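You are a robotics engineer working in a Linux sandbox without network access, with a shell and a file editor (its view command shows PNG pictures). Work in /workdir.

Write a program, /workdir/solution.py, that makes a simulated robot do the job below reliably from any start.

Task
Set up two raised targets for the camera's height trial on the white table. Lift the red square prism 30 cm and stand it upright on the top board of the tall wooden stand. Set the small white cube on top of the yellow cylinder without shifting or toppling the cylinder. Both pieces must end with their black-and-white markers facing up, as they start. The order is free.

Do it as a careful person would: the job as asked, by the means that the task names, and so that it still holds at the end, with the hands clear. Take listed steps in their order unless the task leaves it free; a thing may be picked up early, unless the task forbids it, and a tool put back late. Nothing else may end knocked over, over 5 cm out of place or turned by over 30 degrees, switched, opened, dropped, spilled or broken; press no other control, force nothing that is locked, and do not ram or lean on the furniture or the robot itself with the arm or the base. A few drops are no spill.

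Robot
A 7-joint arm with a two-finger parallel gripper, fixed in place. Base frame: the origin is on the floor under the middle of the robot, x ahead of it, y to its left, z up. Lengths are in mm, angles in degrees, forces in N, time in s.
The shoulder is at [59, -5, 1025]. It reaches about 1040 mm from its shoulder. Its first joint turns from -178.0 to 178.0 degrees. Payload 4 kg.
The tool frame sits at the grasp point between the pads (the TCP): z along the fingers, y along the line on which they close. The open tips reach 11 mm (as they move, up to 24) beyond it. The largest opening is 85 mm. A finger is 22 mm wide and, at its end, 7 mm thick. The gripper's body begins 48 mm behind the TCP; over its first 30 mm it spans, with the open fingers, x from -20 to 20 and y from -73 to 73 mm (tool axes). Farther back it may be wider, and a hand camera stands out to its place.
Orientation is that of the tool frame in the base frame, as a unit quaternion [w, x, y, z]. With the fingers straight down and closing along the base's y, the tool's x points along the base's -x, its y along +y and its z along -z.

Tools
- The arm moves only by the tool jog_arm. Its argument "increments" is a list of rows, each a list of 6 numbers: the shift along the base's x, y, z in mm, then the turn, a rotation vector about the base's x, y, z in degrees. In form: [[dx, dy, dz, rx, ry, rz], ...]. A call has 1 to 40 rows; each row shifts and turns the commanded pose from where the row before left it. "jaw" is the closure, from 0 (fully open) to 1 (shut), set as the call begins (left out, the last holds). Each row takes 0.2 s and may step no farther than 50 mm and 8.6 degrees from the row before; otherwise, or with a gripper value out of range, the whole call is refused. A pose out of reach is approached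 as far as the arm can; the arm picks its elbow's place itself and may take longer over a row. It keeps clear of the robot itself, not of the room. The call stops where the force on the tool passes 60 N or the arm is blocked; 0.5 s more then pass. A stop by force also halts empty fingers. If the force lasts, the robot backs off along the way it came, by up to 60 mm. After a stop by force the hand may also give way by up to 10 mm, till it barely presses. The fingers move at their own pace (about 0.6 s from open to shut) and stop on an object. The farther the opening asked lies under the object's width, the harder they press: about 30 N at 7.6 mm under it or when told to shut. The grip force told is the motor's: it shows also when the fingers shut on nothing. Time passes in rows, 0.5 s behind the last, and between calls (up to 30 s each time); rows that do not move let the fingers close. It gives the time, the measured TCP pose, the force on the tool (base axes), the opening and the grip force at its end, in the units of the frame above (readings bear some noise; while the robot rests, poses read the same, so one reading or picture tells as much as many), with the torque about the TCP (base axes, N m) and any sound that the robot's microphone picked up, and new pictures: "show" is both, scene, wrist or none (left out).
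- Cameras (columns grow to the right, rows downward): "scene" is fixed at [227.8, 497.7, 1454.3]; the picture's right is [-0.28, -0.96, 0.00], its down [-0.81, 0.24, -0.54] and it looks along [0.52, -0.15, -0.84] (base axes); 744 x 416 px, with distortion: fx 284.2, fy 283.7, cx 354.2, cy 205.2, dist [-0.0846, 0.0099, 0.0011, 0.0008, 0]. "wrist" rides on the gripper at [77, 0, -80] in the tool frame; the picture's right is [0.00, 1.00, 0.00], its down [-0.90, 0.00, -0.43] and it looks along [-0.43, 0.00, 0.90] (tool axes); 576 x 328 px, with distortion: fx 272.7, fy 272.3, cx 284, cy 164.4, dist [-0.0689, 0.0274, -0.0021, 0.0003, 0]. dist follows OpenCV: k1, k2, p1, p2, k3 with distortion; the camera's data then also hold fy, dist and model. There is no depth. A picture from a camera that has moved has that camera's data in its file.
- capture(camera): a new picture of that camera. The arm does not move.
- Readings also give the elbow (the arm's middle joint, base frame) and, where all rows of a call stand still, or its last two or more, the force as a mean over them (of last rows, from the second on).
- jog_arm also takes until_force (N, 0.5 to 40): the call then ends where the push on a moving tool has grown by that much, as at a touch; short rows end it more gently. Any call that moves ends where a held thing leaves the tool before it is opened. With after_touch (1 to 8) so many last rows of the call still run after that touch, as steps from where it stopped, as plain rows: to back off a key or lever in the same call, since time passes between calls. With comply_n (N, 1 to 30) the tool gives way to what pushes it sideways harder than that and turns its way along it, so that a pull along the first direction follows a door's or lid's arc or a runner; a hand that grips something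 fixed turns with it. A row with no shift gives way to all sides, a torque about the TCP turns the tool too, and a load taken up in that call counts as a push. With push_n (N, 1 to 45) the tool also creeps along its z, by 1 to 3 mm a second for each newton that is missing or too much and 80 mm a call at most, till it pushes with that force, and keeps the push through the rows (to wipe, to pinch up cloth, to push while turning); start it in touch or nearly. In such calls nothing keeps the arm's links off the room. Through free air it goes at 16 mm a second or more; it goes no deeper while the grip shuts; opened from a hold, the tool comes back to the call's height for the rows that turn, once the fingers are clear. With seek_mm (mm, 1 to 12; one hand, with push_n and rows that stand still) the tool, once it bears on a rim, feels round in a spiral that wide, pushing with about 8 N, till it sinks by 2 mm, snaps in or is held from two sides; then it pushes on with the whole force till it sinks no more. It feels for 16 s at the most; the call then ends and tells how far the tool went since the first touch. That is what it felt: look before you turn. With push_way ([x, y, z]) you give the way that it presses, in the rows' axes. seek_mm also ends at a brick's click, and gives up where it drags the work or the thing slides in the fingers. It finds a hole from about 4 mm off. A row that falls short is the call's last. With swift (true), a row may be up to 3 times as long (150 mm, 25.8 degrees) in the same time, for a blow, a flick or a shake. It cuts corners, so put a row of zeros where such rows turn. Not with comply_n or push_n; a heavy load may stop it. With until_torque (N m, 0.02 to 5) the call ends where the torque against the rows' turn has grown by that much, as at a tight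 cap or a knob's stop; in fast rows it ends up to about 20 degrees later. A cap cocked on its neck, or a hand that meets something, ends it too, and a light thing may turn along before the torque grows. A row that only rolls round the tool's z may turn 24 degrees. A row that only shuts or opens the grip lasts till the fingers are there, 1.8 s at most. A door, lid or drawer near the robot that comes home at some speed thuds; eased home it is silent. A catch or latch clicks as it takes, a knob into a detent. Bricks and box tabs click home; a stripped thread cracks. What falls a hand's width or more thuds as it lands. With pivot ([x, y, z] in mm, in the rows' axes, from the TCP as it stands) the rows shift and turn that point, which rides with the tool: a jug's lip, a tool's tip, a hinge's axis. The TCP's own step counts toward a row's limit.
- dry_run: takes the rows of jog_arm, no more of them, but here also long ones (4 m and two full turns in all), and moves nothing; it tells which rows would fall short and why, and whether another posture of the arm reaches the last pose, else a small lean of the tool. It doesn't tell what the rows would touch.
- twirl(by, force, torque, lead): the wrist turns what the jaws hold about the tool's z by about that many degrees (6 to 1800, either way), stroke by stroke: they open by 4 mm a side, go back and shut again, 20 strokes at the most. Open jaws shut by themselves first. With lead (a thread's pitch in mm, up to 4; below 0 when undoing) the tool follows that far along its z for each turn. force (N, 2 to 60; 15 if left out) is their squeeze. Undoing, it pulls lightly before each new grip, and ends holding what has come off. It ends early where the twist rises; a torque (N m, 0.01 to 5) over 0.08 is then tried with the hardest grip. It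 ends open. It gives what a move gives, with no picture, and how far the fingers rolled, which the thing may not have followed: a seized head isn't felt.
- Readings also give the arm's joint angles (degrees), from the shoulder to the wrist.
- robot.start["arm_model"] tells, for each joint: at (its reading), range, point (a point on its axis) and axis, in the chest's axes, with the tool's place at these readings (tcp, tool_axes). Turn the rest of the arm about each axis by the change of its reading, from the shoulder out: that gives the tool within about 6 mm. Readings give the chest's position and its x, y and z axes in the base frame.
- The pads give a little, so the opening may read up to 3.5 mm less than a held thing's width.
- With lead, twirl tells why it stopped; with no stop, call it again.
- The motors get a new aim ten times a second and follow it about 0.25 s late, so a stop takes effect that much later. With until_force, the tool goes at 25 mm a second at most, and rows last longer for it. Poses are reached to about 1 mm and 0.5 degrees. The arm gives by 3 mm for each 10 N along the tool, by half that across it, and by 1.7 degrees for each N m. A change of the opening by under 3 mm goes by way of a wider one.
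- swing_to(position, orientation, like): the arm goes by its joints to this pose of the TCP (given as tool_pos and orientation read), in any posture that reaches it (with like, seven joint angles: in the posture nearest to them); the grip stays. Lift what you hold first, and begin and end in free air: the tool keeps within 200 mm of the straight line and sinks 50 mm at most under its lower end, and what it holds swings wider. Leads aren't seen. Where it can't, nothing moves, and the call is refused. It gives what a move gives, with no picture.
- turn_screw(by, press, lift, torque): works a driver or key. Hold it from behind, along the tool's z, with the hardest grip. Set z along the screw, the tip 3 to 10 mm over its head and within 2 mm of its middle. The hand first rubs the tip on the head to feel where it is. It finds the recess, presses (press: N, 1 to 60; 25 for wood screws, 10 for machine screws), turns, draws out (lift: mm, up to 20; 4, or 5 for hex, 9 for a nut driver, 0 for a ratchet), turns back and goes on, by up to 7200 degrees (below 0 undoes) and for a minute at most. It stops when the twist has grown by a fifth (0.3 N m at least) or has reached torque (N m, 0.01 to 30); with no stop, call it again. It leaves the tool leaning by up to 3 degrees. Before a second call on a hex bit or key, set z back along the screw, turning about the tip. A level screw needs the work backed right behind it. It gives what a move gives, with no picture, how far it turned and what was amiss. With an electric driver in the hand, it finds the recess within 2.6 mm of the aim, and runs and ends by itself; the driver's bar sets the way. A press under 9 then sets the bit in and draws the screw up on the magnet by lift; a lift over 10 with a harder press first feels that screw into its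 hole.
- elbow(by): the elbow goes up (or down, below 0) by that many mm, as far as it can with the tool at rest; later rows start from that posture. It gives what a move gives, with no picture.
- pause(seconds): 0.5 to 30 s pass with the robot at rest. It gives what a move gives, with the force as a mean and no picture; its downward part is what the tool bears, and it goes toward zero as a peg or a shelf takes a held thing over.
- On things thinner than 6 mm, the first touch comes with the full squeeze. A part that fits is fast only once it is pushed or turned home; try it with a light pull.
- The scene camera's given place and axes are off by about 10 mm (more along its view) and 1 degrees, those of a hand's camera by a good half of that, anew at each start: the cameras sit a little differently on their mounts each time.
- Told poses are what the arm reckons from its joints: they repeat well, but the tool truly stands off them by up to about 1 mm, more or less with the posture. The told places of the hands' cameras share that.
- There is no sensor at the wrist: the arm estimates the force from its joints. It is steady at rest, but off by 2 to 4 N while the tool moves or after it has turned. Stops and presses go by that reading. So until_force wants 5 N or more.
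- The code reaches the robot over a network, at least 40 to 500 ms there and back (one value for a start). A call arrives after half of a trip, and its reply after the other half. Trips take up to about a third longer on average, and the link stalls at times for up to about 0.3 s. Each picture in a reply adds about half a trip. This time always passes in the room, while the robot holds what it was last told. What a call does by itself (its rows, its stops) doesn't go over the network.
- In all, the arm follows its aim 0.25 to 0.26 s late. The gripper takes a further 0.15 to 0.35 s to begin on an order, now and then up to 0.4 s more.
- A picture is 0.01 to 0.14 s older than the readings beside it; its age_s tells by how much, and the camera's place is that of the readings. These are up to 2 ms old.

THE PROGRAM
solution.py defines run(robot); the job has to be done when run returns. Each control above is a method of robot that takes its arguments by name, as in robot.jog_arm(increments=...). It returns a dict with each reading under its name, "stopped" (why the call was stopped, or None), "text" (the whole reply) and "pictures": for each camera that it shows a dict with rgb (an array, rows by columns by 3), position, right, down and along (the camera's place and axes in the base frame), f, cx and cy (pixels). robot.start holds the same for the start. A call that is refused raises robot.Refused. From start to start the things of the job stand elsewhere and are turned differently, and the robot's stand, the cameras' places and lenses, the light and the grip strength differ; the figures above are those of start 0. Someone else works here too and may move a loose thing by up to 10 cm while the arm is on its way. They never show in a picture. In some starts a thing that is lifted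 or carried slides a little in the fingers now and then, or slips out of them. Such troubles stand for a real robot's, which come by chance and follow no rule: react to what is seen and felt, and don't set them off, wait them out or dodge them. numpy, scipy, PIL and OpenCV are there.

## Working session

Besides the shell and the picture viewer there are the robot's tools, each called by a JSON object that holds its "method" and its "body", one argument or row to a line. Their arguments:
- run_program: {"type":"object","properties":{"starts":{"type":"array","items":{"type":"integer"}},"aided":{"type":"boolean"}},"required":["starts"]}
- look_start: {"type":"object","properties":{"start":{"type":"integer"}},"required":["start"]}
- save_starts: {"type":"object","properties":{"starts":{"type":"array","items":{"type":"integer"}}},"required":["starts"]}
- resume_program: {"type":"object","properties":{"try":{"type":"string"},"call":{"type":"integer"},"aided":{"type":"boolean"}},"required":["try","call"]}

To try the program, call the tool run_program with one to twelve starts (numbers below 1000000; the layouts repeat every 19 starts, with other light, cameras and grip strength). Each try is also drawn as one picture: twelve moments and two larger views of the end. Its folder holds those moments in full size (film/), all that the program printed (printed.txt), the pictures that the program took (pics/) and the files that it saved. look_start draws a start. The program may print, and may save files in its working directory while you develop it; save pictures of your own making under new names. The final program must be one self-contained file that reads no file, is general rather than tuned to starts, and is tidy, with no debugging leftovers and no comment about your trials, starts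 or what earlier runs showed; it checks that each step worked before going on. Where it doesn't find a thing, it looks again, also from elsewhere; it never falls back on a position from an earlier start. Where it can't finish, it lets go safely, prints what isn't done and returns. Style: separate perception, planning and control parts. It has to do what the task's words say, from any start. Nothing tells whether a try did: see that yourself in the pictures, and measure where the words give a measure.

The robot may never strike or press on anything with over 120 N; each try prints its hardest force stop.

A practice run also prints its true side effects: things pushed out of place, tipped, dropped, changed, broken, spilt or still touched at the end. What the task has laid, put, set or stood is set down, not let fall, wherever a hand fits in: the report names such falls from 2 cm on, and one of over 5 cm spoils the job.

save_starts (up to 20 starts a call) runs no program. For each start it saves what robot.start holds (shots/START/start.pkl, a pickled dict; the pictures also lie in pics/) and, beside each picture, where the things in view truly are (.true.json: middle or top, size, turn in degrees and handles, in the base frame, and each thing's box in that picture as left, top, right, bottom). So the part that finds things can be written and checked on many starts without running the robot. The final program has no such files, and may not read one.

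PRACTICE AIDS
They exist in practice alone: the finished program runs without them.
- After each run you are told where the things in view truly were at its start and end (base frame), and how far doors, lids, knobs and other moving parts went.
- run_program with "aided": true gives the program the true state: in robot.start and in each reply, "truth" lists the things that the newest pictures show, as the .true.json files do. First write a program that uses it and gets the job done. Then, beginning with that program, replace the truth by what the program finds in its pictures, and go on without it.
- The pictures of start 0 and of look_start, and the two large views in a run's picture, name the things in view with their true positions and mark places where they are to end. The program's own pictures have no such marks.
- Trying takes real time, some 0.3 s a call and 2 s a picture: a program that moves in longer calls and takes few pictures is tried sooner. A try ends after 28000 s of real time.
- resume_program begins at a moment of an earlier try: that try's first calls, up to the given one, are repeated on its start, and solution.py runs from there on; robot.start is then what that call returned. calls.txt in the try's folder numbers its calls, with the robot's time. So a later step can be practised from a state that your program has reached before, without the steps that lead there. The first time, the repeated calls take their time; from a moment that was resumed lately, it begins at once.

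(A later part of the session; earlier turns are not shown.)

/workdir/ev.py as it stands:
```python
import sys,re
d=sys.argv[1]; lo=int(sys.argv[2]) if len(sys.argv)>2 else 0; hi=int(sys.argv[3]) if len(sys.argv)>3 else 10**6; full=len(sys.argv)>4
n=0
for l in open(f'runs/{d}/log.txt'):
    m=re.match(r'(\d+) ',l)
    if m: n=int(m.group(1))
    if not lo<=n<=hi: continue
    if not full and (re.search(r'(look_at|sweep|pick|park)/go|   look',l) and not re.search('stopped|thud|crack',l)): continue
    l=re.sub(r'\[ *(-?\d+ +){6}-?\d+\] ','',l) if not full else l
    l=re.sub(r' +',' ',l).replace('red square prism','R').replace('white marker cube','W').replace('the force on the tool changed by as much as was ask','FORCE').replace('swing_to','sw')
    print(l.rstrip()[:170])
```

```bash
cd /workdir && python3 ev.py 013_start0 190 420 | grep -v " sw " | cut -c1-130 | head -50; grep -n -B2 "no longer" runs/013_start0/log.txt | head -12 | cut -c1-140
```

```text
192 327.4 advance/pick [351.7 685.6 838.8] [30. 40. 0.] 85.2 0.1 [-1.2, 1.3, 0.4]
194 329.8 advance/pick [351.8 686.5 839. ] [30. 40. 0.] 59.1 14.0 [-0.1, 1.4, 0.1]
195 331.4 advance/pick [351.8 686.4 839.1] [30. 40. 0.] 58.8 16.5 [-0.2, 1.3, 0.1]
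196 332.6 advance/pick [351.1 686.5 863.1] [30. 40. -0.] 58.8 17.3 [-0.3, 1.4, -0.3]
 TRUTH W [364. 693. 854.] 30.0 0
 TRUTH W [395. 539. 854.] 20.0 0
200 337.9 place/go [ 379.9 534.3 1060.4] [20. 40. -0.] 59.1 14.3 [-0.1, 0.0, -1.6]
 TRUTH W [ 394. 539. 1045.] 20.0 3
 TRUTH W [ 382. 533. 1024.] 31.0 13
 TRUTH W [ 376. 529. 1014.] 37.0 18
 TRUTH W [ 368. 524. 1000.] 44.0 24
 TRUTH W [355. 513. 978.] 57.0 36
 TRUTH W [343. 500. 955.] 70.0 47
 TRUTH W [335. 490. 937.] 82.0 57
 TRUTH W [327. 478. 916.] 95.0 68
 TRUTH W [320. 467. 896.] 109.0 80
 TRUTH W [315. 456. 877.] -70.0 91
211 353.8 place/go [306. 469.2 877. ] [121. -48. 0.] 59.1 14.5 [-1.4, -0.1, -0.1]
 TRUTH W [314. 456. 862.] -69.0 91
212 354.6 place/set_down [306.2 469.2 875.5] [121. -48. -0.] 59.1 14.5 [-0.6, -0.1, -0.5]
214 356.2 place/set_down [304.9 469.6 861.5] [121. -47. -0.] 59.1 14.6 [-1.4, 0.4, 0.3]
 TRUTH W [313. 457. 846.] -50.0 90
215 360.2 place/set_down [305.6 469.4 845.3] [121. -47. 0.] 59.1 14.9 [-0.8, 0.7, 1.6] stopped in row 17: FORCE
 TRUTH W [313. 457. 830.] -81.0 90
217 361.8 place/set_down [305.6 469.4 845.4] [121. -47. 0.] 85.2 0.1 [-0.4, 0.5, 0.5]
218 363.7 set_down/back_off [324. 439.7 920.2] [121. -47. 0.] 85.2 0.1 [-0.1, 0.4, 0.1]
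284 476.7 ft/pick [321. 446.4 838.8] [121. 54. -0.] 85.2 0.1 [0.7, -2.6, 1.7]
285 478.8 ft/pick [321.5 446.1 839.1] [122. 54. -0.] 59.1 13.6 [0.5, -1.2, 1.2]
 TRUTH W [315. 458. 830.] -133.0 90
286 480.4 ft/pick [321.5 446.1 839.1] [122. 54. -0.] 59.1 16.6 [0.6, -1.0, 1.1]
287 481.6 ft/pick [321.6 445.6 862.9] [122. 54. -0.] 59.1 17.6 [0.5, -1.8, -1.4]
 TRUTH W [315. 458. 854.] -54.0 90
 TRUTH W [314. 459. 852.] -57.0 100
 TRUTH W [313. 458. 848.] -54.0 113
 TRUTH W [314. 456. 848.] -54.0 123
 TRUTH W [316. 454. 852.] -48.0 157
 TRUTH W [319. 453. 853.] -44.0 178
295 493.1 place/set_down [309.7 462.4 875.9] [136. -36. 0.] 58.8 16.6 [-0.2, 0.7, -0.5]
297 494.2 place/set_down [309. 461.2 875.9] [136. -36. 0.] 58.8 16.3 [0.5, 0.1, 0.0]
298 499.3 place/set_down [309.6 461.6 853.7] [136. -36. -0.] 58.8 16.7 [1.1, -0.1, 1.0] stopped in row 22: FORCE
 TRUTH W [319. 452. 831.] -44.0 178
300 501.3 set_down/bears [309.3 461.9 853.2] [136. -37. -0.] 58.8 16.8 [-0.5, -0.1, 0.4] stopped in row 5: FORCEe
301 502.5 place/set_down [309.4 461.9 853.3] [136. -36. 0.] 85.2 0.1 [-0.1, -0.6, -0.4]
302 504.4 set_down/back_off [275.1 495. 918.4] [136. -36. 0.] 85.2 0.1 [0.0, -1.9, -1.1]
>> Setback: TEST laid the cube at level 2.
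395 660.8 advance/pick [314. 446. 838.] [-133. -18. 0.] 85.2 0.0 [-0.8, 0.5, 0.3]
397 663.7 advance/pick [296. 428.4 915.2] [-133. -18. -0.] 85.2 0.1 [1.0, 2.2, -2.2]
>> Setback: the white cube is no longer where it was.
453-396    look {} tab 801.7 [641.7 347.9]
454-397 663.7  advance/pick [296.  428.4 915.2] [-133.  -18.   -0.] [ 64  22  -1 109  10  32 155] 85.2 0.1 [1.0, 2.2, -2.2]  
455:>> Setback: the white cube is no longer where it was.
--
518-460    look {} tab 801.7 [641.7 347.9]
519-461 776.9  advance/pick [296.3 428.8 916.2] [-135.  -18.   -0.] [ 62  22  -3 108  13  33 150] 85.2 0.1 [-1.9, 0.2, -1.4]  
520:>> Setback: the white cube is no longer where it was.
--
584-525    look {} tab 801.7 [641.7 347.9]
585-526 890.5  advance/pick [297.2 429.6 915.7] [-134.  -18.   -0.] [ 62  22  -3 108  13  33 152] 85.2 0.1 [-0.1, 0.3, -1.8]  
586:>> Setback: the white cube is no longer where it was.
--
```

```bash
cd /workdir && grep -B7 -A3 "did not close" runs/013_start6/log.txt | sed -E 's/\[ *(-?[0-9]+ +){6}-?[0-9]+\]//; s/ +/ /g' | cut -c1-150; echo; grep -B9 -A3 "arm stopped" runs/013_start13/log.txt | sed -E 's/\[ *(-?[0-9]+ +){6}-?[0-9]+\]//; s/ +/ /g' | cut -c1-150
```

```text
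364 589.6 advance/pick [495.5 248.8 838.8] [-59. -26. -0.] 58.9 20.6 [0.3, 0.7, -2.0] 
365 591.2 advance/pick [495.1 249.3 838.7] [-59. -26. -0.] 59.2 13.9 [0.8, 0.0, 0.6] 
366 592.8 advance/pick [495. 249.4 838.8] [-59. -26. -0.] 58.9 20.1 [-0.5, 1.1, -1.5] 
367 594.4 advance/pick [495.1 249.4 838.7] [-59. -26. -0.] 59.2 14.0 [-1.4, 1.5, 1.3] 
368 596.0 advance/pick [495.1 249.3 838.8] [-59. -26. -0.] 58.9 20.2 [-1.2, 1.2, -0.8] 
369 597.2 advance/pick [495.2 249.6 837.7] [-59. -26. -0.] 85.2 0.1 [-1.1, 2.0, 0.0] 
370 599.5 advance/pick [513. 221.1 911. ] [-59. -26. 0.] 85.2 0.1 [-1.9, 2.4, -0.9] 
>> Setback: the fingers did not close on the white cube.
371 600.7 swing_to look_at/go [502.4 220. 926.9] [-49. -19. 0.] 85.2 0.0 [-2.6, 1.9, -2.5] 
372 601.9 swing_to look_at/go [490.6 219.2 942.8] [-38. -13. 0.] 85.2 0.1 [-0.6, 2.9, -1.0] 
373 603.3 swing_to look_at/go [466.4 216.8 977.7] [-15. 2. -0.] 85.2 0.1 [-0.9, 0.8, -2.2] 

 TRUTH white marker cube [324. 378. 830.] 36.0 90
144 255.1 swing_to pick/go [261. 426.2 918.1] [125. 25. -0.] 84.8 0.0 [-1.9, 2.4, 1.6] 
145 257.0 swing_to pick/go [272.5 409.4 906.7] [124. 34. -0.] 84.8 0.2 [-0.6, 0.7, 0.6] 
146 258.8 swing_to pick/go [284. 392.6 896.4] [125. 44. 0.] 84.8 0.1 [-1.8, 0.7, 2.0] 
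147 260.4 swing_to pick/go [295.6 376.1 886.2] [125. 54. -0.] 84.8 0.2 [-1.5, 2.1, 1.5] 
148 look {} tab 801.6 [564.1 381.8]
149 265.1 ft/pick [262.5 424.5 849.3] [125. 53. -1.] 84.8 0.1 [0.8, -1.7, -0.9] stopped in row 9: the force on the tool changed by as much as was aske
 TRUTH white marker cube [319. 383. 830.] 32.0 90
150 267.2 ft/pick [296.3 375.2 886.4] [125. 54. -1.] 84.8 0.2 [-0.3, -1.9, 1.2] 
>> Setback: the arm stopped (stopped in row 9: the force on the tool changed by as much as was asked; the commanded pose now lies on the row's line, a
151 268.9 swing_to look_at/go [276.8 372.3 925.3] [111. 49. -0.] 84.8 0.1 [1.4, 0.9, -2.0] 
152 270.2 swing_to look_at/go [267.2 370.3 944.1] [104. 47. -0.] 84.8 0.1 [1.0, -1.2, -0.1] 
153 271.8 swing_to look_at/go [257.4 368.4 963.2] [97. 43. -0.] 84.8 0.0 [0.9, 0.3, -1.4] 
```

```bash
cd /workdir && ls && cat build.sh && wc -l src/* && cat src/g_job.py
```

```text
__pycache__
ar.py
build.sh
cal.py
cal2.py
core.py
d1.py
d2.py
d3.py
drop.py
drops.py
ed.py
ev.py
flip.py
fr.py
g.py
geo.py
gg.py
mont.py
pics
runs
shots
slides.py
solution.py
src
src_v1
src_v2
start0
t1.py
t10.py
t11.py
t12.py
t2.py
t3.py
t4.py
t5.py
t6.py
t7.py
t8.py
t9.py
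#!/bin/bash
cd /workdir; cat src/[a-g]_*.py > core.py
if [ "$1" = final ]; then cp core.py solution.py; else cat core.py src/z_dev.py $1 > solution.py; fi
python3 -m py_compile solution.py && wc -l core.py
  129 src/a_head.py
  217 src/b_markers.py
  152 src/c_outline.py
  221 src/d_world.py
  516 src/e_plan.py
  131 src/f_control.py
  394 src/g_job.py
   50 src/z_dev.py
 1810 total
# ======================================================================================
# The job
# ======================================================================================

MAX_ROUNDS = 30
MAX_SLIDE = 16.0
SWEEP = (-80.0, 92.0)


class Job:
    def __init__(self, robot):
        self.arm = Arm(robot)
        self.world = World()
        self.plan = Planner(self.world, robot.start)
        self.views = []
        self.last_seen = {}
        self.surveyed = False
        self.reviewed = False

    def run(self):
        """Returns the pieces that are not in place."""
        todo, setbacks = [PRISM, CUBE], 0
        for _ in range(MAX_ROUNDS):
            trouble = self.attempt(self.work_on, todo)
            if trouble:
                self.empty_hand()
                setbacks += 1
                if isinstance(trouble, NoWay) or setbacks % 5 == 0:
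                    todo[:] = todo[1:] + todo[:1]
            elif not todo and self.reviewed:
                break
        self.attempt(self.park)
        return todo

    @staticmethod
    def attempt(step, *arguments):
        """Run a step; returns what went wrong, or None."""
        try:
            step(*arguments)
        except Exception as trouble:
            print(f"Setback: {trouble}.")
            return trouble
        return None

    def work_on(self, todo):
        """Do the next step for the pieces still to do; with none left, look at both once more."""
        if not self.surveyed:
            self.survey()
        self.reviewed = not todo
        if not todo:
            todo += [piece for piece in (CUBE, PRISM) if not (self.locate(piece) and self.world.in_place(piece))]
        elif self.advance(todo[0]):
            todo.pop(0)

    def go(self, route):
        """Follow a route from the present pose, with the elbow kept up as the planner expects."""
        for end in route[1:]:
            start = self.arm.pose
            if is_short(start, end) and angle_between(start, end) < 8:
                self.arm.slide(end, guarded=bool(self.arm.load) and end[2, 3] < start[2, 3] - 10)
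                continue
            posture = self.plan.arm.postures(start[None])[0]
            if abs(self.arm.posture[2] - posture[2]) > 30:
                self.arm.raise_elbow()
                self.arm.swing(start, posture)
            for stop in self.plan.stops(start, end):
                self.arm.swing(*stop)

    # ---- looking

    def look(self):
        view = self.arm.picture()
        sightings = self.world.observe(view, held=self.arm.load and self.arm.load.piece)
        self.last_seen.update({piece: pose[:3, 3] for piece, pose in self.world.poses.items()})
        self.views = self.views[-11:] + [view]
        return sightings

    def look_at(self, point, **wishes):
        """Returns the sightings, or None if the hand can't get a view of the point."""
        route = self.plan.view_route(self.arm.pose, point, **wishes)
        if not route:
            return None
        self.go(route)
        return self.look()

    def sweep(self, low, high):
        """Look over a range of azimuths from above; returns the views and the pieces seen."""
        count = int(np.ceil((high - low) / 24)) + 1
        azimuths = np.linspace(low, high, max(count, 4))
        if self.plan.arm.azimuth(self.arm.pose[:3, 3]) > (low + high) / 2:
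            azimuths = azimuths[::-1]
        views, seen = [], set()
        for tool in self.plan.survey_poses(azimuths):
            route = self.plan.route(self.arm.pose, tool)
            if route:
                self.go(route)
                seen.update(self.look())
                views.append(self.views[-1])
        return views, seen

    def table_range(self):
        """The azimuths under which the scene camera or the hand has seen the things."""
        points = list(self.last_seen.values())
        if self.world.stand is not None:
            points.append(self.world.stand[:3, 3])
        else:
            scene = self.arm.picture("scene")
            tops = [(s.as_level(np.eye(4))[0], piece) for piece, s in sight_markers(scene).items()]
            points += [top for top, _ in tops]
            stand = fit_stand([scene], np.median([top[2] - piece.height for top, piece in tops])) if tops else None
            points += [] if stand is None else [stand[:3, 3]]
        if not points:
            return SWEEP
        azimuths = self.plan.arm.azimuth(np.array(points))
        return np.clip([azimuths.min() - 8, azimuths.max() + 12], *SWEEP)

    def survey(self):
        """Find the stand and the pieces, and calibrate the hand camera on the way."""
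        low, high = self.table_range()
        first = self.world.stand is None
        if not self.views:
            self.arm.unwind(self.plan.arm.shoulder[2] + 175)
        views, seen = self.sweep(low, high)
        if not (self.world.find_stand(views) and seen >= set(PIECES if first else [CYLINDER])):
            views += self.sweep(*SWEEP)[0]
            if not self.world.find_stand(views):
                raise Setback("the stand was not found")
        if first:
            self.calibrate()
            self.world.find_stand(views, self.world.target(PRISM))
        self.surveyed = True

    def calibrate(self):
        """See one marker from opposite slants, which shows where the camera sits along its view."""
        for piece in sorted(self.world.poses, key=PIECES.index):
            for pitch in (58.0, 0.0):
                top = self.world.poses[piece][:3, 3] + UP * piece.height / 2
                if piece not in (self.look_at(top, pitch=pitch, span=250.0) or ()):
                    break
            else:
                if len(self.world.open_tracks.get(piece, ())) >= 2:
                    return

    def locate(self, piece):
        """Get a fresh pose of a piece, from further views and a sweep if need be; returns whether it has one."""
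        views = []
        if piece in self.last_seen:
            if self.inspect(piece, self.last_seen[piece], views):
                return True
            if self.find_fallen(piece, views, self.last_seen[piece], 200):
                return True
        self.world.moved(piece)
        for azimuths in (self.table_range(), SWEEP):
            more, seen = self.sweep(*azimuths)
            if piece in seen and self.inspect(piece, self.last_seen[piece], []):
                return True
            near = self.last_seen.get(piece, self.world.stand[:3, 3])
            if self.find_fallen(piece, more, near, 120 if piece in seen else 600):
                return True
        return False

    def inspect(self, piece, point, views):
        """Look at a place from up to three sides; returns whether the piece stands there, marker up."""
        for twist, pitch in ((0, 42), (50, 45), (-50, 45)):
            sightings = self.look_at(point, twist=twist, pitch=pitch, span=350.0 if twist else 330.0)
            if sightings is None:
                continue
            views.append(self.views[-1])
            if piece in sightings:
                point = self.world.poses[piece][:3, 3]
                if tilt(self.world.poses[piece]) < (1 if twist == 0 else 25) and sightings[piece].pixels > 17:
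                    return True
        return False

    def find_fallen(self, piece, views, near, radius):
        """Find a fallen piece in these views, then fix its pose with views aimed at it."""
        if piece is CYLINDER or not views:
            return False
        if piece in self.world.poses and marker_level(self.world.poses[piece]) == 1:
            near = self.world.poses[piece][:3, 3]
        if not self.world.find_fallen(piece, views, near, radius):
            return False
        point = self.last_seen[piece] = self.world.poses[piece][:3, 3]
        closer = []
        for twist, pitch in ((-45, 30), (0, 20), (45, 30)):
            if self.look_at(point, twist=twist, pitch=pitch, span=290.0) is not None:
                closer.append(self.views[-1])
        if not self.world.find_fallen(piece, views[-3:] + closer, point, 30):
            return False
        if piece is CUBE:
            self.find_marker_side()
        return True

    def find_marker_side(self):
        """Look at the fallen cube's sides, forward or backward, till it is clear where its marker is."""
        pose = self.world.poses[CUBE]
        looks = [(wrap(bearing(sign * side) - self.plan.arm.azimuth(pose[:3, 3])), pitch, side)
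                 for side in self.world.marker_sides if abs(side[2]) < 0.5 for sign, pitch in ((-1, 65), (1, -25))]
        for twist, pitch, side in sorted(looks, key=lambda look: abs(look[0])):
            if abs(twist) < 110 and len(self.world.marker_sides) > 1 and self.world.may_bear_marker(side):
                if self.look_at(pose[:3, 3], twist=twist, pitch=pitch, span=260.0) is not None:
                    self.world.poses[CUBE] = self.world.with_marker_side(pose, self.views[-1:])

    # ---- moving one piece

    def advance(self, piece):
        """Move a piece to its target, or else a step nearer to that; returns whether it is in place."""
        if piece is CUBE and CYLINDER not in self.world.poses and not self.locate(CYLINDER):
            raise NoWay("the yellow cylinder was not found")
        if not self.locate(piece):
            raise NoWay(f"the {piece.name} was not found")
        if self.world.in_place(piece):
            return True
        pick = self.pick(piece)
        self.place(pick.task, pick.place)
        return piece in self.look() and self.world.in_place(piece)

    def pick(self, piece):
        """Grasp a piece and lift it; returns the plan that it went by."""
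        for _ in range(4):
            planned = self.world.poses[piece]
            pick = self.plan.pick(self.arm.pose, piece)
            if not pick:
                raise NoWay(f"no clear grasp on the {piece.name}")
            self.go(pick.route)
            pose = self.check_piece(piece, planned)
            grasp = pose @ np.linalg.inv(pick.load.grip)
            unchanged = distance(pose, planned) < 8 and angle_between(pose, planned) < 6
            if unchanged and self.plan.clearance(grasp[None], ignore=piece)[0] > 2:
                break
        else:
            raise Setback(f"the {piece.name} keeps changing place")
        ready = self.arm.pose
        try:
            self.arm.slide(grasp, SLOW_STEP, guarded=True)
            if self.plan.marker_in_view(piece, pick.load.grip, 14):
                now = self.check_piece(piece, pose)
                if distance(now, pose) > 7 or angle_between(now, pose) > 6:
                    raise Setback(f"the {piece.name} is not between the fingers")
            self.arm.grip(pick.load)
        except Setback:
            self.arm.slide(ready, SLOW_STEP)
            raise
        finally:
            self.world.handled.add(piece)
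        self.arm.slide(shifted(grasp, pick.lift), SLOW_STEP)
        return pick

    def check_piece(self, piece, pose):
        """The pose of a piece as seen from here, where it was last known at this pose."""
        sightings = self.look()
        if marker_level(pose) == 0:
            if piece not in sightings:
                raise Setback(f"the {piece.name} is no longer where it was")
            return self.world.poses[piece]
        self.world.poses[piece] = pose
        fit = prism_fit if piece is PRISM else cube_fit
        if piece not in sightings and fit(self.views[-1], pose[None], 8.0)[0] < 0.15:
            raise Setback(f"the {piece.name} is no longer where it was")
        return pose

    def check_grip(self):
        """Look, and measure anew how the piece sits in the hand if its marker shows."""
        load, sightings = self.arm.load, self.look()
        if load.piece in sightings:
            before, grip = load.grip, sightings[load.piece].in_grip(self.world.mount, self.arm.pose)
            twins = [grip @ frame(turn("z", yaw)) for yaw in range(0, 360, 90)]
            load.grip = min(twins, key=lambda twin: angle_between(twin, before))
            if angle_between(load.grip, before) > 20:
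                raise Setback(f"the {load.piece.name} has turned in the fingers")
        return sightings

    def place(self, task, place=None):
        """Carry the held piece to a goal of the task, as planned before if that still holds, and set it down."""
        load, first_grip = self.arm.load, self.arm.load.grip
        self.check_grip()
        for _ in range(3):
            unchanged = place and distance(load.grip, first_grip) < 6 and angle_between(load.grip, first_grip) < 6
            if not (unchanged and self.plan.is_clear([self.arm.pose, *place.route[1:]], load, margin=14)):
                place = self.plan.place(self.arm.pose, load, task)
            if not place:
                raise Setback(f"no clear way to set the {load.piece.name} down")
            if not task.final:
                self.go(place.route)
                return self.set_down(place.goal)
            aimed = self.world.target(load.piece)
            self.go(place.route[:-1])
            if place.route[-1][2, 3] > self.arm.pose[2, 3] + 50:
                self.check_grip()
                if distance(load.grip, first_grip) > MAX_SLIDE:
                    raise Setback(f"the {load.piece.name} has slid too far to be lifted high")
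            self.go(place.route[-2:])
            self.find_target(load.piece)
            goal = shifted(place.goal, self.world.target(load.piece) - aimed)
            if self.plan.can_set_down(self.arm.pose, load, goal):
                return self.set_down(goal)
            task, place = self.plan.final_task(load.piece), None
        raise Setback(f"the place for the {load.piece.name} is out of reach")

    def find_target(self, piece):
        """Look for the held piece's target past the piece, from higher up if need be."""
        for rise in (0.0, 70.0):
            route = without_repeats([self.arm.pose, shifted(self.arm.pose, UP * rise)])
            if self.plan.is_clear(route, self.arm.load):
                self.go(route)
                sightings = self.check_grip()
                if piece is PRISM and self.world.find_stand(self.views[-1:], self.world.target(piece)):
                    return
                if piece is CUBE and CYLINDER in sightings and tilt(self.world.poses[CYLINDER]) < 1:
                    return
        self.surveyed = False
        raise Setback(f"the place for the {piece.name} is not where it was")

    def set_down(self, goal):
        """Hover, correct for any slide in the fingers, sink till the piece bears, let go and back off."""
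        load = self.arm.load

        def tool_at(height):
            return shifted(goal @ np.linalg.inv(load.grip), UP * height)

        self.arm.rise_to(tool_at(HOVER)[2, 3])
        self.arm.slide(tool_at(HOVER), 18.0)
        for _ in range(3):
            seen = load.piece in self.check_grip()
            self.arm.slide(tool_at(16.0 if seen else HOVER), SLOW_STEP, guarded=True)
            touched = self.arm.lower_to_touch(24.0 if seen else HOVER + 16)
            if touched and self.bears(goal):
                break
            self.arm.slide(shifted(self.arm.pose, UP * HOVER), SLOW_STEP)
        else:
            raise Setback(f"the {load.piece.name} did not come to rest where it should")
        rest = frame(goal[:3, :3], np.append((self.arm.pose @ load.grip)[:2, 3], goal[2, 3]))
        self.arm.release()
        self.world.moved(load.piece, rest)
        self.last_seen[load.piece] = rest[:3, 3]
        self.back_off(load.piece, rest)

    def bears(self, goal):
        """Whether the held piece rests at its goal: by its marker, or else by a second touch."""
        load, first_touch = self.arm.load, self.arm.pose
        if load.piece in self.check_grip():
            now = self.arm.pose @ load.grip
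            return now[2, 3] - goal[2, 3] < 4 and distance(now, goal) < 12 and angle_between(now, goal) < 8
        return self.arm.lower_to_touch(8.0) and distance(self.arm.pose, first_touch) < 3

    def back_off(self, piece, pose):
        """Draw the open hand away from a piece."""
        tool = self.arm.pose
        ready = self.plan.retreat(tool, piece, pose)
        self.arm.slide(shifted(tool, -70 * tool[:3, 2]) if ready is None else ready, 14.0)

    # ---- getting out of trouble

    def empty_hand(self):
        """Set anything still held down on the table, and open the hand."""
        for way_out in (self.put_aside, self.put_aside, self.put_straight_down):
            if self.arm.holds:
                self.attempt(way_out)
        if self.arm.load:
            self.attempt(self.let_go)

    def put_aside(self):
        load = self.arm.load
        self.arm.slide(shifted(self.arm.pose, UP * CARRY_HEIGHTS[0]), SLOW_STEP)
        pose = self.arm.pose @ load.grip
        self.place(self.plan.table_task(load.piece, marker_level(pose), pose, stray=30.0))

    def put_straight_down(self):
        self.arm.lower_to_touch(self.arm.pose[2, 3] - self.world.table)

    def let_go(self):
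        """Open the hand and draw back; till it is seen, the piece is taken to be on the surface below."""
        piece, pose = self.arm.load.piece, self.arm.pose @ self.arm.load.grip
        self.arm.release()
        pose[2, 3] = self.world.surface_under(pose[:3, 3]) + reach_down(piece, pose)
        self.world.moved(piece)
        self.world.poses[piece], self.last_seen[piece] = pose, pose[:3, 3]
        if self.plan.clearance(self.arm.pose[None])[0] < 25:
            self.back_off(piece, pose)

    def park(self):
        """Draw the hand back from the pieces."""
        azimuth = min(self.plan.arm.azimuth(self.arm.pose[:3, 3]), 40.0)
        tool = tool_pose(self.plan.arm.point_at(azimuth, 340, self.plan.arm.shoulder[2] + 230), azimuth, 24.0)
        route = self.plan.clearance(tool[None])[0] > 50 and self.plan.route(self.arm.pose, tool)
        self.go(route or [])


def run(robot):
    missing = Job(robot).run()
    for piece in missing:
        print(f"Not done: the {piece.name} is not in its place.")
    if not missing:
        print("Done: both pieces stand in their places, markers up.")
```

```bash
cd /workdir && cat src/f_control.py && cat src/a_head.py
```

```text
# ======================================================================================
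# Control
# ======================================================================================

FREE_STEP, CARRY_STEP, SLOW_STEP, TOUCH_STEP = 36.0, 24.0, 10.0, 1.25  # per row
GRIP_FORCE = 17.0  # firm for the light pieces; a full squeeze would crush their card
GRIP_STIFFNESS = 4.0  # N for each mm that the opening asked lies under the piece's width
TOUCH_FORCE, GUARD_FORCE = 6.0, 14.0
STILL = [0.0] * 6


def read_pose(reply):
    w, x, y, z = reply["orientation"]
    return frame(Rotation.from_quat([x, y, z, w]).as_matrix(), np.array(reply["tool_pos"], float))


def straight_rows(start, end, step):
    """The jog rows of a straight move."""
    shift = end[:3, 3] - start[:3, 3]
    spin = Rotation.from_matrix(end[:3, :3] @ start[:3, :3].T).as_rotvec(degrees=True)
    count = int(max(np.linalg.norm(shift) / step, np.linalg.norm(spin) / min(7.5, step / 2))) + 1
    return [(np.append(shift, spin) / count).tolist()] * count


class Arm:
    """Moves the arm and works the gripper; a stop or a lost load raises a Setback."""

    def __init__(self, robot):
        self.robot = robot
        self.reply = robot.start
        self.load = None

    @property
    def pose(self):
        return read_pose(self.reply)

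    @property
    def posture(self):
        return np.array(self.reply["joint angles"])

    @property
    def force(self):
        return np.array(self.reply["wrist_force"])

    @property
    def holds(self):
        return self.load is not None and self.reply["grasp_force"] > GRIP_FORCE / 5

    def take(self, reply):
        """Keep a move's readings; returns why it stopped, or None."""
        self.reply = reply
        if self.load and not self.holds:
            raise Setback(f"the {self.load.piece.name} left the fingers")
        return reply["stopped"]

    def jog(self, rows, **options):
        """Run rows; returns why they stopped, or None."""
        for first in range(0, len(rows), 40):
            stop = self.take(self.robot.jog_arm(increments=rows[first:first + 40], **options))
            if stop:
                return stop
        return None

    def check_arrival(self, end, stop):
        if stop:
            raise Setback(f"the arm stopped ({stop})")
        if distance(self.pose, end) > 8 or angle_between(self.pose, end) > 4:
            raise Setback("the arm fell short of its aim")
        if np.linalg.norm(self.force) > 1.4 * GUARD_FORCE:
            raise Setback("the hand bears on something")

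    def slide(self, end, step=None, guarded=False):
        """Go straight to a pose; a guarded move ends at a light push."""
        rows = straight_rows(self.pose, end, step or (CARRY_STEP if self.load else FREE_STEP))
        self.check_arrival(end, self.jog(rows, **({"until_force": GUARD_FORCE} if guarded else {})))

    def rise_to(self, height):
        if height > self.pose[2, 3] + 3:
            self.slide(shifted(self.pose, UP * (height - self.pose[2, 3])))

    def swing(self, end, posture):
        """Go by the joints to a pose, and arrive in this posture."""
        x, y, z, w = Rotation.from_matrix(end[:3, :3]).as_quat().tolist()
        try:
            reply = self.robot.swing_to(position=end[:3, 3].tolist(), orientation=[w, x, y, z], like=posture.tolist())
        except self.robot.Refused:
            return self.slide(end)
        self.check_arrival(end, self.take(reply))

    def raise_elbow(self):
        try:
            self.take(self.robot.elbow(by=300.0))
        except self.robot.Refused:
            pass

    def unwind(self, height):
        """Rise to a height, then turn the hand till its camera is on the side away from the robot."""
        self.rise_to(height)
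        count = int(abs(self.posture[6]) / 8) + 1
        self.jog([[0, 0, 0, 0, 0, float(-self.posture[6] / count)]] * count, jaw=0.0)

    def picture(self, camera="wrist"):
        return View(self.robot.capture(camera=camera)["pictures"][camera])

    def grip(self, load):
        """Close on a piece, and correct the opening till the squeeze is light but firm."""
        opening = load.piece.width - 1.0 - GRIP_FORCE / GRIP_STIFFNESS
        for _ in range(5):
            self.jog([STILL] * 5, jaw=1 - opening / OPEN_GAP)
            gap, force = self.reply["finger_gap"], self.reply["grasp_force"]
            if not -7 < gap - load.piece.width < 2.5:
                break
            if abs(force - GRIP_FORCE) < 3:
                self.load = load
                return
            opening += (force - GRIP_FORCE) / np.clip(force / max(gap - opening, 1.0), 2.0, GRIP_STIFFNESS)
        self.release()
        raise Setback(f"the fingers did not close on the {load.piece.name}")

    def release(self):
        self.load = None
        self.jog([STILL], jaw=0.0)
        if self.reply["finger_gap"] < OPEN_GAP - 5:
            self.jog([STILL] * 4, jaw=0.0)

    def lower_to_touch(self, depth):
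        """Sink slowly by up to that depth; returns whether the load met something."""
        rows = straight_rows(self.pose, shifted(self.pose, -UP * depth), TOUCH_STEP)
        return self.jog(rows, until_force=TOUCH_FORCE) is not None


"""Stand the red prism on the wooden stand and set the white cube on the yellow cylinder.

Perception  finds the pieces by their markers (by their outline if they have fallen over) and
            the stand by its colour, and calibrates the hand camera from the same pictures.
Planning    picks tilted grasps, set-down poses and routes that are in reach and clear.
Control     moves the arm, grips, and sets down by touch.
Job         repeats look - plan - pick - place - check till both pieces are seen in place.

Lengths are in mm and angles in degrees; poses are 4 x 4 matrices in the base frame.
"""
import itertools
from dataclasses import dataclass
from functools import cached_property, lru_cache

import cv2
import numpy as np
from scipy.optimize import least_squares
from scipy.spatial import ConvexHull
from scipy.spatial.transform import Rotation


# ======================================================================================
# The things of the job, and geometry
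# ======================================================================================

@dataclass(frozen=True)
class Piece:
    """A test piece. Its frame sits at its middle, with z through the marker."""
    name: str
    width: float
    height: float
    marker_side: float
    marker_code: str
    is_round: bool = False

    @property
    def half(self):
        return np.array([self.width, self.width, self.height]) / 2


PRISM = Piece("red prism", 64, 160, 34.85, "1010 1110 1101 0010")
CUBE = Piece("white cube", 60, 60, 32.55, "1010 0001 1001 0110")
CYLINDER = Piece("yellow cylinder", 88, 192, 44.15, "1100 0010 0101 0100", is_round=True)
GREEN = Piece("green prism", 66, 140, 33.25, "1111 1011 0110 0011", is_round=True)
PIECES = (PRISM, CUBE, CYLINDER, GREEN)
PRISM_LID = 18.0

# The stand's frame sits at the middle of its top face; its parts are (middle z, half size).
STAND_HEIGHT = 300.0
STAND_BOARD = (-8.0, (75.0, 75.0, 8.0))
STAND_POST = (-150.0, (18.0, 18.0, 134.0))
STAND_BASE = (-291.0, (100.0, 100.0, 9.0))

UP = np.array([0.0, 0.0, 1.0])
SQUARE = np.array([[-1.0, 1.0], [1.0, 1.0], [1.0, -1.0], [-1.0, -1.0]])


class Setback(Exception):
    """A step did not work out; the job looks again and plans anew."""


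class NoWay(Setback):
    """A piece can't be dealt with as things stand; the other one goes first."""


def frame(rotation=np.eye(3), position=np.zeros(3)):
    """One pose, or a stack of them."""
    pose = np.zeros(np.broadcast_shapes(np.shape(rotation)[:-2], np.shape(position)[:-1]) + (4, 4))
    pose[..., :3, :3], pose[..., :3, 3], pose[..., 3, 3] = rotation, position, 1.0
    return pose


def turn(axis, angle):
    return Rotation.from_rotvec(np.multiply.outer(angle, np.eye(3)["xyz".index(axis)]), degrees=True).as_matrix()


def upright(position, yaw):
    return frame(turn("z", yaw), position)


def shifted(pose, offset):
    return frame(pose[..., :3, :3], pose[..., :3, 3] + offset)


def apply(pose, points):
    """Points carried by one pose, or by each of a stack of poses."""
    return points @ np.swapaxes(pose[..., :3, :3], -1, -2) + pose[..., None, :3, 3]


def unit(vectors):
    return vectors / (np.linalg.norm(vectors, axis=-1, keepdims=True) + 1e-9)


def bearing(vector):
    return np.degrees(np.arctan2(vector[..., 1], vector[..., 0]))


def direction(heading):
    return turn("z", heading)[..., 0]


def wrap(angle):
    return (angle + 180.0) % 360.0 - 180.0


def tilt(pose):
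    return np.degrees(np.arccos(np.clip(pose[2, 2], -1, 1)))


def distance(a, b):
    return np.linalg.norm(a[:3, 3] - b[:3, 3])


def squared_up(pose):
    """The nearest orientation that has one face level."""
    axis = np.argmax(np.abs(pose[2, :3]))
    normal = pose[:3, axis] * np.sign(pose[2, axis])
    return frame(Rotation.align_vectors([UP], [normal])[0].as_matrix() @ pose[:3, :3], pose[:3, 3])


def reach_down(piece, pose):
    """How far the piece's lowest point lies under its middle."""
    return np.abs(pose[..., 2, :3]) @ piece.half


def angle_between(a, b):
    return np.degrees(Rotation.from_matrix(a[:3, :3] @ b[:3, :3].T).magnitude())
```

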